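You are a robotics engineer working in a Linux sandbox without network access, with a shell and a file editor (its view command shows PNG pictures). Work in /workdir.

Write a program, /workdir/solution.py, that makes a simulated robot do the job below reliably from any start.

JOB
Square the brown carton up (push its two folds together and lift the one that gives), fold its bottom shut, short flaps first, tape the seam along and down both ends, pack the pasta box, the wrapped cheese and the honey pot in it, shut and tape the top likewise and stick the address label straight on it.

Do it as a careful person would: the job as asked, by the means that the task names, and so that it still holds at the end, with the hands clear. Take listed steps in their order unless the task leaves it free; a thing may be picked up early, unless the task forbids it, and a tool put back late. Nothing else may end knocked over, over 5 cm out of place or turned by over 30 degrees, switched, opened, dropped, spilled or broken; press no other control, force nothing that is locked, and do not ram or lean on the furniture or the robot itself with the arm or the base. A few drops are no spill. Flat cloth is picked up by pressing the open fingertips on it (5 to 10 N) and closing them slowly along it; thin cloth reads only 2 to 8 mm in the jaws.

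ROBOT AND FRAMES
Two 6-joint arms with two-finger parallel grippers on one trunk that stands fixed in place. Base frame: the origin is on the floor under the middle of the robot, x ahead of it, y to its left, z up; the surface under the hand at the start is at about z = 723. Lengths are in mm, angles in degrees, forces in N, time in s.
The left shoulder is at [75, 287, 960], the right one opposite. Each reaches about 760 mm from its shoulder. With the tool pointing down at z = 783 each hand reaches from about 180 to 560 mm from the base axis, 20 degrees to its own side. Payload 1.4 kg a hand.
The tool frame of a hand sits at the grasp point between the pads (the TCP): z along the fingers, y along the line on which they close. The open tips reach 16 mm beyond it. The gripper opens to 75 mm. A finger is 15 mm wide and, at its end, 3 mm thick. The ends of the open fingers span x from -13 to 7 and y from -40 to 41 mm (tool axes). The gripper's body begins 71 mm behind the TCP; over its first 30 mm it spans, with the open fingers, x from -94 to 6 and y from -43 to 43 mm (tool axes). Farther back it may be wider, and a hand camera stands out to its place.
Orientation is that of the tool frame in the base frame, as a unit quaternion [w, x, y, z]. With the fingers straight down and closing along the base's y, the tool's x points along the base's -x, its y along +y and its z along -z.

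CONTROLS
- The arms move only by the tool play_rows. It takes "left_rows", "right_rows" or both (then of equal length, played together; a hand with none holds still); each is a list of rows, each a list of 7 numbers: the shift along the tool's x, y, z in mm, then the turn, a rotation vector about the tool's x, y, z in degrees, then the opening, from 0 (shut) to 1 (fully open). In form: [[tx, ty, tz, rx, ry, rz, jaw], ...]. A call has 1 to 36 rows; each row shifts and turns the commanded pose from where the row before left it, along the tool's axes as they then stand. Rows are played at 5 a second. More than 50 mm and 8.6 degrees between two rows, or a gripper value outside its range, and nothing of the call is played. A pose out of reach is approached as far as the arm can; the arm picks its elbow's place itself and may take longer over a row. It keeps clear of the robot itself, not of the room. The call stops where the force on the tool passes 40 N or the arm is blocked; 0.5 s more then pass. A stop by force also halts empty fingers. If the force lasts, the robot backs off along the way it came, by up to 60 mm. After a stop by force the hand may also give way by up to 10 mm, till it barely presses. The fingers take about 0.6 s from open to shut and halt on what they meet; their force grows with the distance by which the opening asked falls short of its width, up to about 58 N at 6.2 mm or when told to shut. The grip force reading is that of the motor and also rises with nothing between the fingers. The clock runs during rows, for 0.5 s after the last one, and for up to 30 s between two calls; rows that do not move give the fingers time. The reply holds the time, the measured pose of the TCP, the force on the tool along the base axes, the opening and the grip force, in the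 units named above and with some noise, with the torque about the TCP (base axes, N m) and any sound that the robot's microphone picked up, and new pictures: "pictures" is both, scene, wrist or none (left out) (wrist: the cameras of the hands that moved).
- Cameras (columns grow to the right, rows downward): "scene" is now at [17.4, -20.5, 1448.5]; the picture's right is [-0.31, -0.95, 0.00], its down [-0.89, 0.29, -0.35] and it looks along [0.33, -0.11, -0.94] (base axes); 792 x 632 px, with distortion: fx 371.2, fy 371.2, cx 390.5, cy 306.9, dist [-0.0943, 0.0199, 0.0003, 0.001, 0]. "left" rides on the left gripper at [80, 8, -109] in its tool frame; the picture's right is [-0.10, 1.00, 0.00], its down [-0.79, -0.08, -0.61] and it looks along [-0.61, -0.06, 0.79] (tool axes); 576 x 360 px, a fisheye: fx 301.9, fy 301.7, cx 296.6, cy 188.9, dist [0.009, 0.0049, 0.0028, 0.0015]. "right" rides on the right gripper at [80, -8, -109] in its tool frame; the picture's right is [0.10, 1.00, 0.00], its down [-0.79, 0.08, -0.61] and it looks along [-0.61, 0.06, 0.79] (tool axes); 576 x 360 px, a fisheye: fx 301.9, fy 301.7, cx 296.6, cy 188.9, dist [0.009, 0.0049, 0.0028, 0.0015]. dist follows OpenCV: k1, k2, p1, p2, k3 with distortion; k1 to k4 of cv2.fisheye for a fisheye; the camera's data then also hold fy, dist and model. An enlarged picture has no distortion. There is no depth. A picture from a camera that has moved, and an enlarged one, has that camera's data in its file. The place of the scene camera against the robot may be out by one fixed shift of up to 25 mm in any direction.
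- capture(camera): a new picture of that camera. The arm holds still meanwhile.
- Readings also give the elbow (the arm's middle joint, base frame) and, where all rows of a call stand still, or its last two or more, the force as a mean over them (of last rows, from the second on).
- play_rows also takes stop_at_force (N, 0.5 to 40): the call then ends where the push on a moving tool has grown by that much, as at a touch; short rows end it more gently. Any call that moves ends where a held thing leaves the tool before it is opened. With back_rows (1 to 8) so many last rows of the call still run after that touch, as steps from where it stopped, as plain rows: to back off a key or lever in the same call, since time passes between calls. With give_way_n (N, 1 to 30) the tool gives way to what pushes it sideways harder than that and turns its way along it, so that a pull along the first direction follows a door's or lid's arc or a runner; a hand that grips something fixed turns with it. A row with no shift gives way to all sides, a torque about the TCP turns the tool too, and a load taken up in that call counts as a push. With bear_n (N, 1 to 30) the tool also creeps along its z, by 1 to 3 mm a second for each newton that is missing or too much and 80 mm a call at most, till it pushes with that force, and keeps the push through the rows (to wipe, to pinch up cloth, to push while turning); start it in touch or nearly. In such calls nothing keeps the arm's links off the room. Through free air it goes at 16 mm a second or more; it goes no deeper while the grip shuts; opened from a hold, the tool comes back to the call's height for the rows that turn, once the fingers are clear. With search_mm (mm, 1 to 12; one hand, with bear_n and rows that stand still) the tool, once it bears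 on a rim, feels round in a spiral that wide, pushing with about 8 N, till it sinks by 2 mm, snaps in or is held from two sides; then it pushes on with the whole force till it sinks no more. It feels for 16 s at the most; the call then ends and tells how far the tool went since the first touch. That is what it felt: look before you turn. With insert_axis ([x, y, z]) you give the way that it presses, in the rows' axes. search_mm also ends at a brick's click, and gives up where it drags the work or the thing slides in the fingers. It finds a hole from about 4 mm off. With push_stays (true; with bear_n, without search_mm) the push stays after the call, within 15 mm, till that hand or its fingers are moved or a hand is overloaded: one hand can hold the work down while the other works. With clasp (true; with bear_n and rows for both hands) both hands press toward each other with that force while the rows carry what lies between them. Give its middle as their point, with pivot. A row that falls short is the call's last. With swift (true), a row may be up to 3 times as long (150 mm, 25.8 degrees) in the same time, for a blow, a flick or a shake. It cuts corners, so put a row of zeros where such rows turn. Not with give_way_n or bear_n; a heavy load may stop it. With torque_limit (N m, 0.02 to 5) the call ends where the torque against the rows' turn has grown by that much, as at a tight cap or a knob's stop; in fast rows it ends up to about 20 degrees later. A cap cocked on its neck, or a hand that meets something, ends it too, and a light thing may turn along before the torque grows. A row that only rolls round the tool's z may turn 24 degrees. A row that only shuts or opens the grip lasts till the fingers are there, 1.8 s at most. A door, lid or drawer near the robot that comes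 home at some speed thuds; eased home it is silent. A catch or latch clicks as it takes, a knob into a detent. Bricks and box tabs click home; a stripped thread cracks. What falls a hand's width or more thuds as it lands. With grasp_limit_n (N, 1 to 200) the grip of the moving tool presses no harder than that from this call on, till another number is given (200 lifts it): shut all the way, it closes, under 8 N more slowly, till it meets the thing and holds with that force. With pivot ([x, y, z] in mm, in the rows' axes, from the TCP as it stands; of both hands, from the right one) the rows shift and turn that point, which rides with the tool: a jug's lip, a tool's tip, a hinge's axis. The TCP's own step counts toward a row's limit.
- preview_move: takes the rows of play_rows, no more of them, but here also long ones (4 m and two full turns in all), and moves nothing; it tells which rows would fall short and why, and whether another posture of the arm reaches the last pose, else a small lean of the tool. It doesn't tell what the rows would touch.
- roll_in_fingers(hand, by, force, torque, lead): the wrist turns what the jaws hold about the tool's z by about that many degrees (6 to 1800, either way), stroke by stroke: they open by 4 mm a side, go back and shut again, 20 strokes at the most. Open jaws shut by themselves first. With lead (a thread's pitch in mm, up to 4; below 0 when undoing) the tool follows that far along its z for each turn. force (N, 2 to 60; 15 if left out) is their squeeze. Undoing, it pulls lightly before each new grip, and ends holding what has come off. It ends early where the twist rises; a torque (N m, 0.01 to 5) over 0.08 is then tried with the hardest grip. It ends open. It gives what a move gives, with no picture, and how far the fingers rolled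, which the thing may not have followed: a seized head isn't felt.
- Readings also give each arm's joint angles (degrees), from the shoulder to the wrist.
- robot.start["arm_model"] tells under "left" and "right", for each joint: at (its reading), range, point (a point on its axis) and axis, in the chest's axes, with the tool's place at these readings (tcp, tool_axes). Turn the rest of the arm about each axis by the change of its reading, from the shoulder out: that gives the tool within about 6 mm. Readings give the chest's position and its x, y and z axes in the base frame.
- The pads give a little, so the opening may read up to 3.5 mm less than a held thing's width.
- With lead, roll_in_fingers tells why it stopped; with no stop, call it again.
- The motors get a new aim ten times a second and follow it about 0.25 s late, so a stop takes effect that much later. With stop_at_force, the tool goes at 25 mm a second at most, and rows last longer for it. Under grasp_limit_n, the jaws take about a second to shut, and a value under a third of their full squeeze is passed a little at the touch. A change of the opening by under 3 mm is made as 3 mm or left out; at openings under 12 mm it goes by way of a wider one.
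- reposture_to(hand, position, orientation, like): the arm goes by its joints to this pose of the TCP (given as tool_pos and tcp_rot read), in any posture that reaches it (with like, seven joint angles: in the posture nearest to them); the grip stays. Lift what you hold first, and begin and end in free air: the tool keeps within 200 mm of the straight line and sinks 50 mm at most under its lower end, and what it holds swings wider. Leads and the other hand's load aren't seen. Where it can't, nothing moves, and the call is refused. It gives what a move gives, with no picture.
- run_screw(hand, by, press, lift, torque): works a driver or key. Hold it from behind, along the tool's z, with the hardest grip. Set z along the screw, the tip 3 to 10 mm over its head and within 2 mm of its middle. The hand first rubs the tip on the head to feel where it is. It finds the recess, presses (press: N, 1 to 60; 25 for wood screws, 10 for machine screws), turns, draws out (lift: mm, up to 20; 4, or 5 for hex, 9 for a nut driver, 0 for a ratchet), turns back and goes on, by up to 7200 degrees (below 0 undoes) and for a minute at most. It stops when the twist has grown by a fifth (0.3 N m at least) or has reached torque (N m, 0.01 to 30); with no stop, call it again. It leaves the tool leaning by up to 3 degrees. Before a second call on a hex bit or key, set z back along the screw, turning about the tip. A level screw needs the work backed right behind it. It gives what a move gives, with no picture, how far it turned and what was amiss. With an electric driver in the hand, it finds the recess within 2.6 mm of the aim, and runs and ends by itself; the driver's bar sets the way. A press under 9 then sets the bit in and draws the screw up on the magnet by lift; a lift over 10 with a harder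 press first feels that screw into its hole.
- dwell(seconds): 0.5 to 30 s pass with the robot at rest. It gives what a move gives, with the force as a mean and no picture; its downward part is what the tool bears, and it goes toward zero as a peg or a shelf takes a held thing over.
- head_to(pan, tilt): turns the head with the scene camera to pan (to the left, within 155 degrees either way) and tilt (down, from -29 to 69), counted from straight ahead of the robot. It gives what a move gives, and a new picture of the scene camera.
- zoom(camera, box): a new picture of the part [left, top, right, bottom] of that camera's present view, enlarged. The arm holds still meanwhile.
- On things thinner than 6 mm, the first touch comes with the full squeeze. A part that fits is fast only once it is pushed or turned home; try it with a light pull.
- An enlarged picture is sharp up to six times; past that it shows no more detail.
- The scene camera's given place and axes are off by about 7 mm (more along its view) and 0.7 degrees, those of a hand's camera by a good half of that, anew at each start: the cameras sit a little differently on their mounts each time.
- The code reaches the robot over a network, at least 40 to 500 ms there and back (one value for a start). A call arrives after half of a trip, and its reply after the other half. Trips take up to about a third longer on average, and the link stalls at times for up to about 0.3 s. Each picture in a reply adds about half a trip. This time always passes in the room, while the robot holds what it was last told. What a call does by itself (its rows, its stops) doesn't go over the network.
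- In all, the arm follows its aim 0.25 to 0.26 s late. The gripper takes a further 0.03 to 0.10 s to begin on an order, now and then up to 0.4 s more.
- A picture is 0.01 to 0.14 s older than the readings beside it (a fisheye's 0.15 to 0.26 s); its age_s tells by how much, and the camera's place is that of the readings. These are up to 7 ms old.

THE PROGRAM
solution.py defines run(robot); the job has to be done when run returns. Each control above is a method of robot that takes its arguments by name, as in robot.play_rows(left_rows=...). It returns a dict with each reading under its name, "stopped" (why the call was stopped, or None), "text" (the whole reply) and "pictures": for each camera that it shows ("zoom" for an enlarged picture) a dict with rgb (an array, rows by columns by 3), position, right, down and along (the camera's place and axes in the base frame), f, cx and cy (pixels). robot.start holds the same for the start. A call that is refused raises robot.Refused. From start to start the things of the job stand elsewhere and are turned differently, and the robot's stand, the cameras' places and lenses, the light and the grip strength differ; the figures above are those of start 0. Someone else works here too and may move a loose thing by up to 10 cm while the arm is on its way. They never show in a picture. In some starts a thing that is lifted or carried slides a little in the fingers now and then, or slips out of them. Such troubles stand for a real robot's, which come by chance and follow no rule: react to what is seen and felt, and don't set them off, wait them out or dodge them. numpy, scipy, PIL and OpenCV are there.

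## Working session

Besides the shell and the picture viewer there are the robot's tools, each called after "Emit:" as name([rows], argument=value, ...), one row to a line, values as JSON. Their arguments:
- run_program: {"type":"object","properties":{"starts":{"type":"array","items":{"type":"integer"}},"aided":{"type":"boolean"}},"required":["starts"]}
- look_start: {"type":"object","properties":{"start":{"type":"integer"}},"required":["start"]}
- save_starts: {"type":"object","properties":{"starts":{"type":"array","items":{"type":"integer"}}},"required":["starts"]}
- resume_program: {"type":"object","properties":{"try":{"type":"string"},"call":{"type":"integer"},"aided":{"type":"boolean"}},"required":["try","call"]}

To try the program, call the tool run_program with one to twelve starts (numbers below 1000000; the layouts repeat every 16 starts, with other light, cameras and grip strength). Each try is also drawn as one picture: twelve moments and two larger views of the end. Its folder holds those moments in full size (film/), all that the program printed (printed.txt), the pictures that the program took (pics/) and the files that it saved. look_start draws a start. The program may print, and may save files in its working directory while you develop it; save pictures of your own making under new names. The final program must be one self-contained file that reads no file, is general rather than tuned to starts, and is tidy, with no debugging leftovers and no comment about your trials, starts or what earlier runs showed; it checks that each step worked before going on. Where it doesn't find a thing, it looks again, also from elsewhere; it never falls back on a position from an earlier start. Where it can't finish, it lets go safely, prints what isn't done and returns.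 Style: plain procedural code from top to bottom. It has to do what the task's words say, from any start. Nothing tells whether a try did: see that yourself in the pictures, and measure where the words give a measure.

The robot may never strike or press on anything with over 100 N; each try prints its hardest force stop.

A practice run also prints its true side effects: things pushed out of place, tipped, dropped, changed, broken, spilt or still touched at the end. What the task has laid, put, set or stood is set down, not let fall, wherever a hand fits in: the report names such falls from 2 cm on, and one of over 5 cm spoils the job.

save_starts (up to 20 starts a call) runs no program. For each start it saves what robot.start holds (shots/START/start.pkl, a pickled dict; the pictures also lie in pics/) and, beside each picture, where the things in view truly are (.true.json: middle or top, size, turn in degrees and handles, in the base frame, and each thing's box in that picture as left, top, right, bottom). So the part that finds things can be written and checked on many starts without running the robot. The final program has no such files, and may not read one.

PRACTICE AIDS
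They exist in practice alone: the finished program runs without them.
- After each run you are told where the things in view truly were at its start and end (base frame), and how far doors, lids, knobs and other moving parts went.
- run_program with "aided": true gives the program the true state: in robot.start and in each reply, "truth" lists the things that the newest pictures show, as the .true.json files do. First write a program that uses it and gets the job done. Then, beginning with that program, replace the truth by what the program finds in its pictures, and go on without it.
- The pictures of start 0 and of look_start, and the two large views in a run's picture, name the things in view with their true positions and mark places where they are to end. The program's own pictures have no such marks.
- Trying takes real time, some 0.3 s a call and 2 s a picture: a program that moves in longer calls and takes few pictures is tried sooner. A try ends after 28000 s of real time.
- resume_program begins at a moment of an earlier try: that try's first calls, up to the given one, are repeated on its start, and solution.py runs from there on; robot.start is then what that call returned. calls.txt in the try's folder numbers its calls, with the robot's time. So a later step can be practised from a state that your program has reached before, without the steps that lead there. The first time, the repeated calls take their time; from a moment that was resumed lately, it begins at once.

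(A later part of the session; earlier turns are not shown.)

View /workdir/pics/m.png

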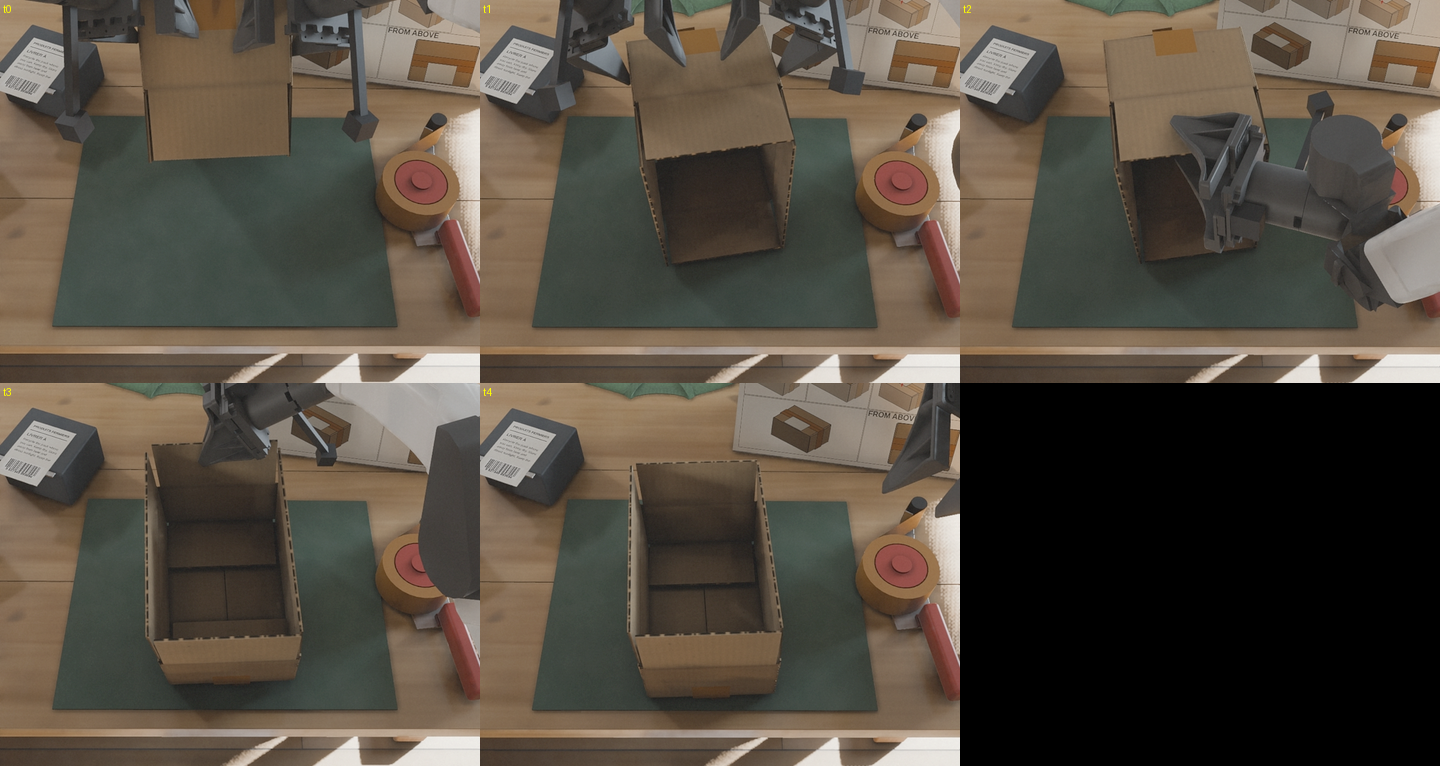

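```bash
cd /workdir; ls; ls dev; wc -l dev/*.py; cat dev/lib.py
```

```text
dev
pics
runs
shots
solution.py
start0
summ.py
b.py
cl.py
fitk.py
fold.py
gunlib.py
kin.py
lib.py
m.py
off.py
s1.py
s10.py
s11.py
s12.py
s13.py
s14.py
s15.py
s16.py
s2.py
s3.py
s4.py
s5.py
s6.py
s7.py
s8.py
s9.py
su.py
t1.py
t10.py
t11.py
t12.py
t13.py
t14.py
t15.py
t16.py
t17.py
t18.py
t19.py
t2.py
t20.py
t21.py
t22.py
t23.py
t24.py
t25.py
t26.py
t27.py
t28.py
t28b.py
t29.py
t3.py
t30.py
t31.py
t32.py
t33.py
t34.py
t35.py
t36.py
t37.py
t38.py
t39.py
t4.py
t40.py
t41.py
t42.py
t5.py
t6.py
t7.py
t8.py
t9.py
v1.py
v2.py
   10 dev/b.py
   20 dev/cl.py
   11 dev/fitk.py
   41 dev/fold.py
   21 dev/gunlib.py
   89 dev/kin.py
  137 dev/lib.py
   17 dev/m.py
   38 dev/off.py
   33 dev/s1.py
   13 dev/s10.py
   16 dev/s11.py
   21 dev/s12.py
   12 dev/s13.py
   24 dev/s14.py
    5 dev/s15.py
   12 dev/s16.py
   10 dev/s2.py
   12 dev/s3.py
   14 dev/s4.py
   15 dev/s5.py
   13 dev/s6.py
   13 dev/s7.py
    9 dev/s8.py
   12 dev/s9.py
   11 dev/su.py
   26 dev/t1.py
   30 dev/t10.py
   16 dev/t11.py
   11 dev/t12.py
   12 dev/t13.py
   13 dev/t14.py
   15 dev/t15.py
   34 dev/t16.py
   13 dev/t17.py
   22 dev/t18.py
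   25 dev/t19.py
   13 dev/t2.py
   13 dev/t20.py
   22 dev/t21.py
   18 dev/t22.py
   18 dev/t23.py
   12 dev/t24.py
   26 dev/t25.py
   16 dev/t26.py
   22 dev/t27.py
   14 dev/t28.py
    3 dev/t28b.py
   18 dev/t29.py
   15 dev/t3.py
   11 dev/t30.py
    9 dev/t31.py
   20 dev/t32.py
   19 dev/t33.py
   12 dev/t34.py
   19 dev/t35.py
    4 dev/t36.py
   13 dev/t37.py
   15 dev/t38.py
   14 dev/t39.py
   13 dev/t4.py
   13 dev/t40.py
   14 dev/t41.py
   17 dev/t42.py
   19 dev/t5.py
    9 dev/t6.py
   32 dev/t7.py
   24 dev/t8.py
   20 dev/t9.py
    8 dev/v1.py
   10 dev/v2.py
 1371 total
import cv2, pickle, json
np.set_printoptions(precision=1,suppress=True,linewidth=200)
_log=open('log.txt','w')
def print(*a): _log.write(" ".join(map(str,a)).replace("np.float64","").replace("array","")+"\n"); _log.flush()
robot=None; last=None; CMD={}; JAW={}; NCALL=[0]; S={}
X,Y,Z=np.eye(3)
def V(*a): return np.array(a,float)
def unit(v): v=np.array(v,float); return v/np.linalg.norm(v)
def rot(axis,deg): return Rot.from_rotvec(unit(axis)*np.radians(deg)).as_matrix()
def quat_R(q): return Rot.from_quat([q[1],q[2],q[3],q[0]]).as_matrix()
def frame(z,y):
    z=unit(z); y=unit(np.array(y,float)-z*(z@np.array(y,float))); return np.column_stack([np.cross(y,z),y,z])
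DOWN=frame(-Z,Y)
def down(yaw=0,pitch=0,roll=0):
    "yaw about base z; pitch>0: fingers point ahead; roll>0: fingers point left"
    return rot(Z,yaw)@rot(X,roll)@rot(Y,-pitch)@DOWN
def pos(h): return np.array(last[h+'_tool_pos'],float)
def ori(h): return quat_R(last[h+'_tcp_rot'])
def force(h): return np.array(last[h+'_ft_force'],float)
def gap(h): return last[h+'_finger_gap']
TRUTH={}
def note(r):
    global last
    if 'left_tool_pos' in r: last=r
    for e in r.get('truth') or []: TRUTH[e['name'].replace('brown carton ','')]=e
    return r
def call(name,**k):
    r=note(getattr(robot,name)(**k)); NCALL[0]+=1; return r
def begin(rb,state=None):
    global robot
    robot=rb; note(rb.start)
    for h in SIDE:
        if last is not None: CMD[h]=(pos(h),ori(h)); JAW[h]=1.0
    if state:
        CMD.update(state['CMD']); JAW.update(state['JAW']); NCALL[0]=state['n']; S.update(state['S'])
        for k,v in state['T'].items(): TRUTH.setdefault(k,v)
def mark(name):
    call('dwell',seconds=0.5)
    pickle.dump(dict(CMD=CMD,JAW=JAW,n=NCALL[0],S=S,T=TRUTH),open(f'mark_{name}.pkl','wb')); print('MARK',name,NCALL[0])
def angle(A,B): return np.degrees(np.linalg.norm(Rot.from_matrix(A.T@B).as_rotvec()))
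def play(paths,mm=25,deg=6,**opt):
    """paths: hand -> list of (p,R,jaw), same length for both"""
    cur={h:(*CMD[h],JAW[h]) for h in paths}; seq={h:[] for h in paths}
    for i in range(len(next(iter(paths.values())))):
        tg={}
        for h in paths:
            w=list(paths[h][i])+[None,None,None]
            tg[h]=tuple(cur[h][k] if w[k] is None else (np.array(w[k],float) if k<2 else w[k]) for k in range(3))
        n=max(1,*[int(np.ceil(max(np.linalg.norm(tg[h][0]-cur[h][0])/mm,angle(cur[h][1],tg[h][1])/deg)-1e-6)) for h in paths])
        for h in paths:
            (p0,R0,j0),(p1,R1,j1)=cur[h],tg[h]; rv=Rot.from_matrix(R0.T@R1).as_rotvec()
            for k in range(1,n+1): seq[h].append((p0+(p1-p0)*k/n,R0@Rot.from_rotvec(rv*k/n).as_matrix(),j0+(j1-j0)*k/n))
            cur[h]=tg[h]
    N=len(next(iter(seq.values()))); pics=opt.pop('pictures',None)
    for h in paths:
        m=[ik(h,p,R) for p,R,j in seq[h]]; k=int(np.argmin([a[1] for a in m]))
        if m[k][1]<-1: print('  !! reach',h,seq[h][k][0],m[k][0],round(m[k][1],1))
    gaps=[ball_gap(*[arm_balls(h,*(seq[h][k] if h in seq else (*CMD[h],JAW[h]))) for h in SIDE]) for k in range(0,N,1)]
    if min(gaps)<5: print('  !! arms',round(min(gaps)),'at row',int(np.argmin(gaps)),'of',N,'call',NCALL[0]+1)
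    for a in range(0,N,36):
        kw=dict(opt)
        if pics and a+36>=N: kw['pictures']=pics
        for h in paths:
            rows=[]; p,R=CMD[h]
            for q,Q,j in seq[h][a:a+36]:
                rows.append([*map(float,R.T@(q-p)),*map(float,np.degrees(Rot.from_matrix(R.T@Q).as_rotvec())),float(np.clip(j,0,1))]); p,R=q,Q
            CMD[h]=(p,R); JAW[h]=j; kw[h+'_rows']=rows
        r=call('play_rows',**kw)
        extra(r)
        if not (r["stopped"] or "out of reach" in r["text"]): rec()
        if 'out of reach' in r['text'] and not S.get('lax'): raise Abort('reach')
        if r['stopped'] or 'out of reach' in r['text']:
            for h in paths: CMD[h]=(pos(h),ori(h))
            break
    return r
def go(h,p=None,R=None,jaw=None,**k): return play({h:[(p,R,jaw)]},**k)
def show(tag,*hs):
    for h in hs or SIDE:
        print(f'{tag} #{NCALL[0]} {h[0]} p',pos(h),'d',pos(h)-CMD[h][0],'dR',np.degrees(Rot.from_matrix(ori(h)@CMD[h][1].T).as_rotvec()),'F',force(h),'gap',gap(h))
def extra(r):
    t=[l for l in r['text'].split('\n') if not l.startswith(('clock','stops so','left_','right_','chest','head','pictures','left joints','right joints'))]
    if t and 'as much as was asked' not in t[0]: print('  TEXT',NCALL[0],' | '.join(t)[:300])
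def project(c,P):
    d=np.array(P,float)-c['position']; x,y,z=d@c['right'],d@c['down'],d@c['along']; k=c.get('dist')
    if c.get('model')=='fisheye':
        r=np.hypot(x,y)+1e-9; t=np.arctan2(r,z); t2=t*t; s=t*(1+t2*(k[0]+t2*(k[1]+t2*(k[2]+t2*k[3]))))/r; x,y=x*s,y*s
    else:
        x,y=x/z,y/z
        if k is not None and len(k):
            r2=x*x+y*y; s=1+r2*(k[0]+r2*(k[1]+r2*k[4])); x,y=x*s+2*k[2]*x*y+k[3]*(r2+2*x*x),y*s+k[2]*(r2+2*y*y)+2*k[3]*x*y
    return np.stack([c['cx']+c['f']*x,c['cy']+c.get('fy',c['f'])*y],-1)
def snap(cam): return call('capture',camera=cam)['pictures'][cam]
def zoom_at(cam,c,P,half):
    u,v=project(c,P); H,W=c['rgb'].shape[:2]; w=min(half*c['f']/np.linalg.norm(P-c['position']),W/2-1); hh=w*H/W
    u=np.clip(u,w,W-w); v=np.clip(v,hh,H-hh)
    return call('zoom',camera=cam,box=[int(u-w),int(v-hh),int(u+w),int(v+hh)])['pictures']['zoom']
def keep(name,c): cv2.imwrite(name+'.png',c['rgb'][:,:,::-1])
def camera_pose(h,target,direction,dist,up=Z):
    "tool pose that puts the hand camera at dist from target, looking along direction"
    s=SIDE[h]; a=unit(direction); d=unit(-np.array(up,float)+a*(a@np.array(up,float))); r=np.cross(d,a)
    C=np.column_stack([[-0.10*s,0.995,0],[-0.787,-0.08*s,-0.612],[-0.609,-0.061*s,0.791]]); u,_,vt=np.linalg.svd(C); C=u@vt
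    R=np.column_stack([r,d,a])@C.T
    return np.array(target,float)-a*dist-R@V(80,8*s,-109),R
def flaps():
    g=lambda k:f"{TRUTH[k]['now']:.0f}" if k in TRUTH else '?'
    print('   wall',lw(),'| B lrfb',*[g(f'{a} bottom flap') for a in('left','right','front','back')],'| T',*[g(f'{a} top flap') for a in('left','right','front','back')])
def T(n,k='centre'): return np.array(TRUTH[n][k],float)
def tipto(P,R,fy=0): return np.array(P,float)-R@V(-3,fy,16)
def tip(h,fy=0): return pos(h)+ori(h)@V(-3,fy,16)
def tflat():
    u=unit(T('front top flap','pivot')-T('front bottom flap','pivot')); C=(T('front top flap','pivot')+T('front bottom flap','pivot'))/2
    return C,u
def walls():
    return {k.replace('bottom','B').replace('top','T').replace(' flap',''):round(e['now']) for k,e in TRUTH.items() if 'now' in e}
def lw(): return round(TRUTH['left wall']['now']) if 'left wall' in TRUTH else None
def settle(tg,n=2,mask=V(1,1,1),gain=1.0):
    "tg: hand -> wanted TCP place; corrects the command by what the readings lack"
    for i in range(n):
        e={h:(tg[h]-pos(h))*mask for h in tg}
        if max(np.abs(x).max() for x in e.values())<0.7: break
        play({h:[(CMD[h][0]+gain*e[h],)] for h in tg})
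def lw(): return TRUTH['left wall']['now'] if 'left wall' in TRUTH else None
def away(): call('head_to',pan=150,tilt=0)
REC=[]
def rec():
    for h in SIDE: REC.append((h,CMD[h],last[h+'_joint angles'],pos(h),ori(h),force(h),last[h+'_wrist_torque']))
def dump(): pickle.dump(REC,open('rec.pkl','wb'))
def tilt_of(h,v): return round(float(np.degrees(np.arcsin(ori(h)[:,2]@v))),1)
def touch(h,d,dist,f=8,mm=2.5):
    r=go(h,CMD[h][0]+unit(d)*dist,mm=mm,stop_at_force=f); return bool(r['stopped'])

class Abort(Exception): pass
def run(rb):
    begin(rb,STATE)
    try: main()
    except Abort as e: print('ABORT',e,NCALL[0])
    dump(); away()
```

```bash
cd /workdir; cat dev/kin.py; cat dev/b.py; cat dev/m.py
```

```text
import numpy as np
from scipy.spatial.transform import Rotation as Rot
SIDE={'left':1,'right':-1}
LO=np.array([-148,-88,2,-88,2,-118.]); HI=np.array([173,118,175,88,178,118.])
L1,L2,L3,L4,OFFX,BEND=264.0,252.2,74.0,166.6,44.0,13.76
def ik(h,p,R):
    """joint angles (deg) of the usual posture, and their least margin to the limits"""
    s=SIDE[h]; w=p+R@np.array([-OFFX,0,-L4])-np.array([60,300*s,960.])
    az=np.arctan2(w[1],w[0]); r=np.hypot(w[0],w[1])-20
    er=np.array([np.cos(az),np.sin(az),0]); n=np.array([-np.sin(az),np.cos(az),0]); z=R[:,2]
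    pitch=np.arctan2(z@er,z[2])
    if pitch<-np.pi/4: pitch+=2*np.pi
    q5=np.degrees(np.arccos(np.clip(z@n,-1,1)))
    a5=-np.cos(pitch)*er+np.sin(pitch)*np.array([0,0,1.])
    q6=np.degrees(np.arctan2(a5@R[:,1],-(a5@R[:,0])))
    r4,z4=r-L3*np.sin(pitch),w[2]-L3*np.cos(pitch); d=np.hypot(r4,z4)
    c=(d*d-L1*L1-L2*L2)/(2*L1*L2); over=max(0,d-L1-L2)
    b=np.arccos(np.clip(c,-1,1))
    q2=np.degrees(np.arctan2(r4,z4)-np.arctan2(L2*np.sin(b),L1+L2*np.cos(b))); q3=np.degrees(b)+BEND
    q=np.array([-s*np.degrees(az),q2,q3,np.degrees(pitch)-q2-q3,90+s*(90-q5),-s*q6])
    return q,min((q-LO).min(),(HI-q).min(),(L1+L2-d)/2)
def arm_balls(h,p,R,jaw=1.0):
    """spheres (x,y,z,r) covering hand and arm"""
    q,_=ik(h,p,R); s=SIDE[h]; az=np.radians(-s*q[0]); er=np.array([np.cos(az),np.sin(az),0]); up=np.array([0,0,1.])
    d=lambda a:np.sin(np.radians(a))*er+np.cos(np.radians(a))*up
    sh=np.array([60,300*s,960.])+20*er; el=sh+L1*d(q[1]); j4=el+L2*d(q[1]+q[2]-BEND); pitch=q[1]+q[2]+q[3]; w=j4+L3*d(pitch); a5=d(pitch-90)
    kn=el+60*d(q[1]+q[2]-90)
    B=[[*(sh+(el-sh)*t),42] for t in np.linspace(0.3,1,5)]+[[*(kn+(j4-kn)*t),36] for t in np.linspace(0,1,7)]
    B+=[[*j4,45],[*((j4+w)/2+a5*35),38],[*(w+a5*50),38],[*w,36]]
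    g=jaw*37.5; H=[(-44,0,-135,31),(85,8*s,-122,19),(45,4*s,-128,7),(10,2*s,-130,7),(-78,0,-110,18)]
    H+=[(x,y,-86,20) for x in(-76,-44,-12) for y in(-25,25)]
    for k in(-1,1):
        H+=[(-1,k*(g+1.5),10,6),(-4,k*(g+3),-4,8),(-4,k*(g+6),-22,10),(-22,k*(g+6),-28,10),(-6,k*(g+10),-44,13),(-36,k*(g+10),-46,13),(-6,k*(g+13),-62,14),(-42,k*(g+13),-64,14),(-80,k*(g+13),-66,14)]
    H=np.array(H,float)
    return np.vstack([B,np.column_stack([p+H[:,:3]@R.T,H[:,3]])])
def ball_gap(A,B): return (np.linalg.norm(A[:,None,:3]-B[None,:,:3],axis=2)-A[:,None,3]-B[None,:,3]).min()
def fk(h,q):
    s=SIDE[h]; az=np.radians(-s*q[0]); er=np.array([np.cos(az),np.sin(az),0]); up=np.array([0,0,1.]); n=np.cross(up,er)
    d=lambda a:np.sin(np.radians(a))*er+np.cos(np.radians(a))*up
    pitch=q[1]+q[2]+q[3]; w=np.array([60,300*s,960.])+20*er+L1*d(q[1])+L2*d(q[1]+q[2]-BEND)+L3*d(pitch); a5=d(pitch-90)
    q5=np.radians(90-s*(q[4]-90)); q6=np.radians(-s*q[5]); z=np.sin(q5)*d(pitch)+np.cos(q5)*n
    x=-a5*np.cos(q6)+np.cross(z,-a5)*np.sin(q6)
    return w+OFFX*x+L4*z,np.column_stack([x,np.cross(z,x),z])
def jac(h,q):
    "6x6: TCP shift (m) and turn (rad) per radian of each joint"
    p,R=fk(h,q); J=np.zeros((6,6))
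    for i in range(6):
        p1,R1=fk(h,q+0.01*np.eye(6)[i]); J[:,i]=np.r_[(p1-p)/1000,Rot.from_matrix(R1@R.T).as_rotvec()]/np.radians(0.01)
    return J
KJ=np.array([300,200,210,12.5,12.9,9.7])
def lean(h,p,R,F,at=None,M=(0,0,0)):
    "commanded pose at which the hand, standing at p,R, pushes with F (N) at the point at"
    q,_=ik(h,p,R); F=np.array(F,float); M=np.array(M,float)+(0 if at is None else np.cross((at-p)/1000,F))
    return fk(h,q+np.degrees(jac(h,q).T@np.r_[F,M]/KJ))
def hand_points(h,jaw):
    prof=np.array([(16,-9,7,3),(0,-17,7,6),(-25,-36,8,12),(-45,-60,8,21),(-62,-94,8,27),(-71,-94,8,27)],float)[::-1]; g=jaw*37.5; P=[]
    for z in (16,11,6,0,-8,-16,-25,-35,-45,-53,-62,-71):
        a,b,t=[np.interp(z,prof[:,0],prof[:,k]) for k in (1,2,3)]
        P+=[(x,k*(g+y),z) for k in(-1,1) for y in(0,t) for x in np.linspace(a,b,int((b-a)/12)+2)]
    P+=[(x,y,z) for x in np.linspace(-94,6,8) for y in np.linspace(-43,43,7) for z in(-71,-86,-101)]
    P+=[(-44+30*np.cos(a),30*np.sin(a),z) for a in np.arange(0,6.28,0.52) for z in range(-110,-201,-15)]
    P+=[(85+x,8*SIDE[h]+y,-122+z) for x in(-15,15) for y in(-15,15) for z in(-15,15)]+[(x,4*SIDE[h],-128) for x in range(-10,75,12)]
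    return np.array(P,float)
def box_dist(P,box):
    c,A,half=box; d=np.abs((P-c)@A)-half
    return np.linalg.norm(np.maximum(d,0),axis=1)+np.minimum(d.max(1),0)
def boards(c,A,bottom=(0,0,0,0),top=(0,0,0,0)):
    "A: columns = axis bottom->top, toward the left wall, toward the back wall; flap angles l,r,f,b"
    a,l,n=A.T; B={}
    for k,(nm,o,t,w,d) in enumerate((('l',l,n,80,122),('r',-l,n,80,122),('f',-n,l,120,82),('b',n,l,120,82))):
        B[nm]=(c+o*d,np.column_stack([a,t,o]),np.array([51,w,1.5]))
        for e,ang,tag in ((-1,bottom[k],'B'),(1,top[k],'T')):
            r=np.radians(ang); f=e*a*np.cos(r)-o*np.sin(r); hinge=c+o*d+e*a*(47 if k<2 else 51)
            B[nm+tag]=(hinge+f*40,np.column_stack([f,t,np.cross(f,t)]),np.array([40,w-4,1.5]))
    return B
def clearance(h,p,R,jaw,boxes,skip=0):
    "least distance of hand and arm from the boxes; skip: length of the finger ends left out"
    H=hand_points(h,jaw); H=H[H[:,2]<16.5-skip]; P=p+H@R.T; A=arm_balls(h,p,R,jaw)[:16]; best=(999,None)
    for k,b in boxes.items():
        d=box_dist(P,b); i=d.argmin(); e=(box_dist(A[:,:3],b)-A[:,3]).min()
        if d[i]<best[0]: best=(round(d[i]),k,tuple(H[i].round().astype(int).tolist()))
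        if e<best[0]: best=(round(e),k,'arm')
    return best
def margin(h,p,R):
    "least margin (about degrees) to the joint limits and to the trunk"
    q,m=ik(h,p,R)
    if m<-15: return m
    k=arm_balls(h,p,R,0.3)[10:16]
    return min(m,(np.hypot(np.maximum(k[:,0],0),np.maximum(np.abs(k[:,1])-170,0)).min()-185)/3,q[1]+45)
#!/usr/bin/env python3
"b.py step.py [try mark]: builds solution.py"
import sys,pickle,base64,glob
st='STATE=None\n'
if len(sys.argv)>2:
    f=glob.glob(f'/workdir/runs/{sys.argv[2]}*/**/mark_{sys.argv[3]}.pkl',recursive=True)[0]
    raw=open(f,'rb').read(); print(f,'call',pickle.loads(raw)['n'])
    st=f'import base64\nSTATE=pickle.loads(base64.b64decode({base64.b64encode(raw)!r}))\n'
d='/workdir/dev/'
open('/workdir/solution.py','w').write(open(d+'kin.py').read()+open(d+'lib.py').read()+st+''.join(open(d+f+'.py').read() for f in sys.argv[1].replace('.py','').split(',')))
#!/usr/bin/env python3
"m.py try pattern [cols] [width]: montage into /workdir/pics/m.png"
import sys,glob,os
from PIL import Image,ImageDraw
d=glob.glob(f'/workdir/runs/{sys.argv[1]}*')[0]
fs=[f for p in sys.argv[2].split(',') for f in sorted(glob.glob(d+'/'+p))]
cols=int(sys.argv[3]) if len(sys.argv)>3 else 3; w=int(sys.argv[4]) if len(sys.argv)>4 else 500
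if not fs: Image.new('RGB',(20,20)).save('/workdir/pics/m.png'); print('none'); sys.exit()
ims=[Image.open(f).convert('RGB') for f in fs]; ims=[i.resize((w,int(i.height*w/i.width)),Image.LANCZOS) for i in ims]
g=float(os.environ.get('G',0.75)); ims=[i.point(lambda v:int(255*(v/255)**g)) for i in ims]
rows=[ims[i:i+cols] for i in range(0,len(ims),cols)]; H=sum(max(i.height for i in r) for r in rows)
o=Image.new('RGB',(cols*w,H)); y=0; k=0
for r in rows:
    for j,i in enumerate(r):
        o.paste(i,(j*w,y)); ImageDraw.Draw(o).text((j*w+3,y+3),os.path.basename(fs[k])[:-4],fill=(255,255,0)); k+=1
    y+=max(i.height for i in r)
o.save('/workdir/pics/m.png'); print(len(fs),o.size)
```

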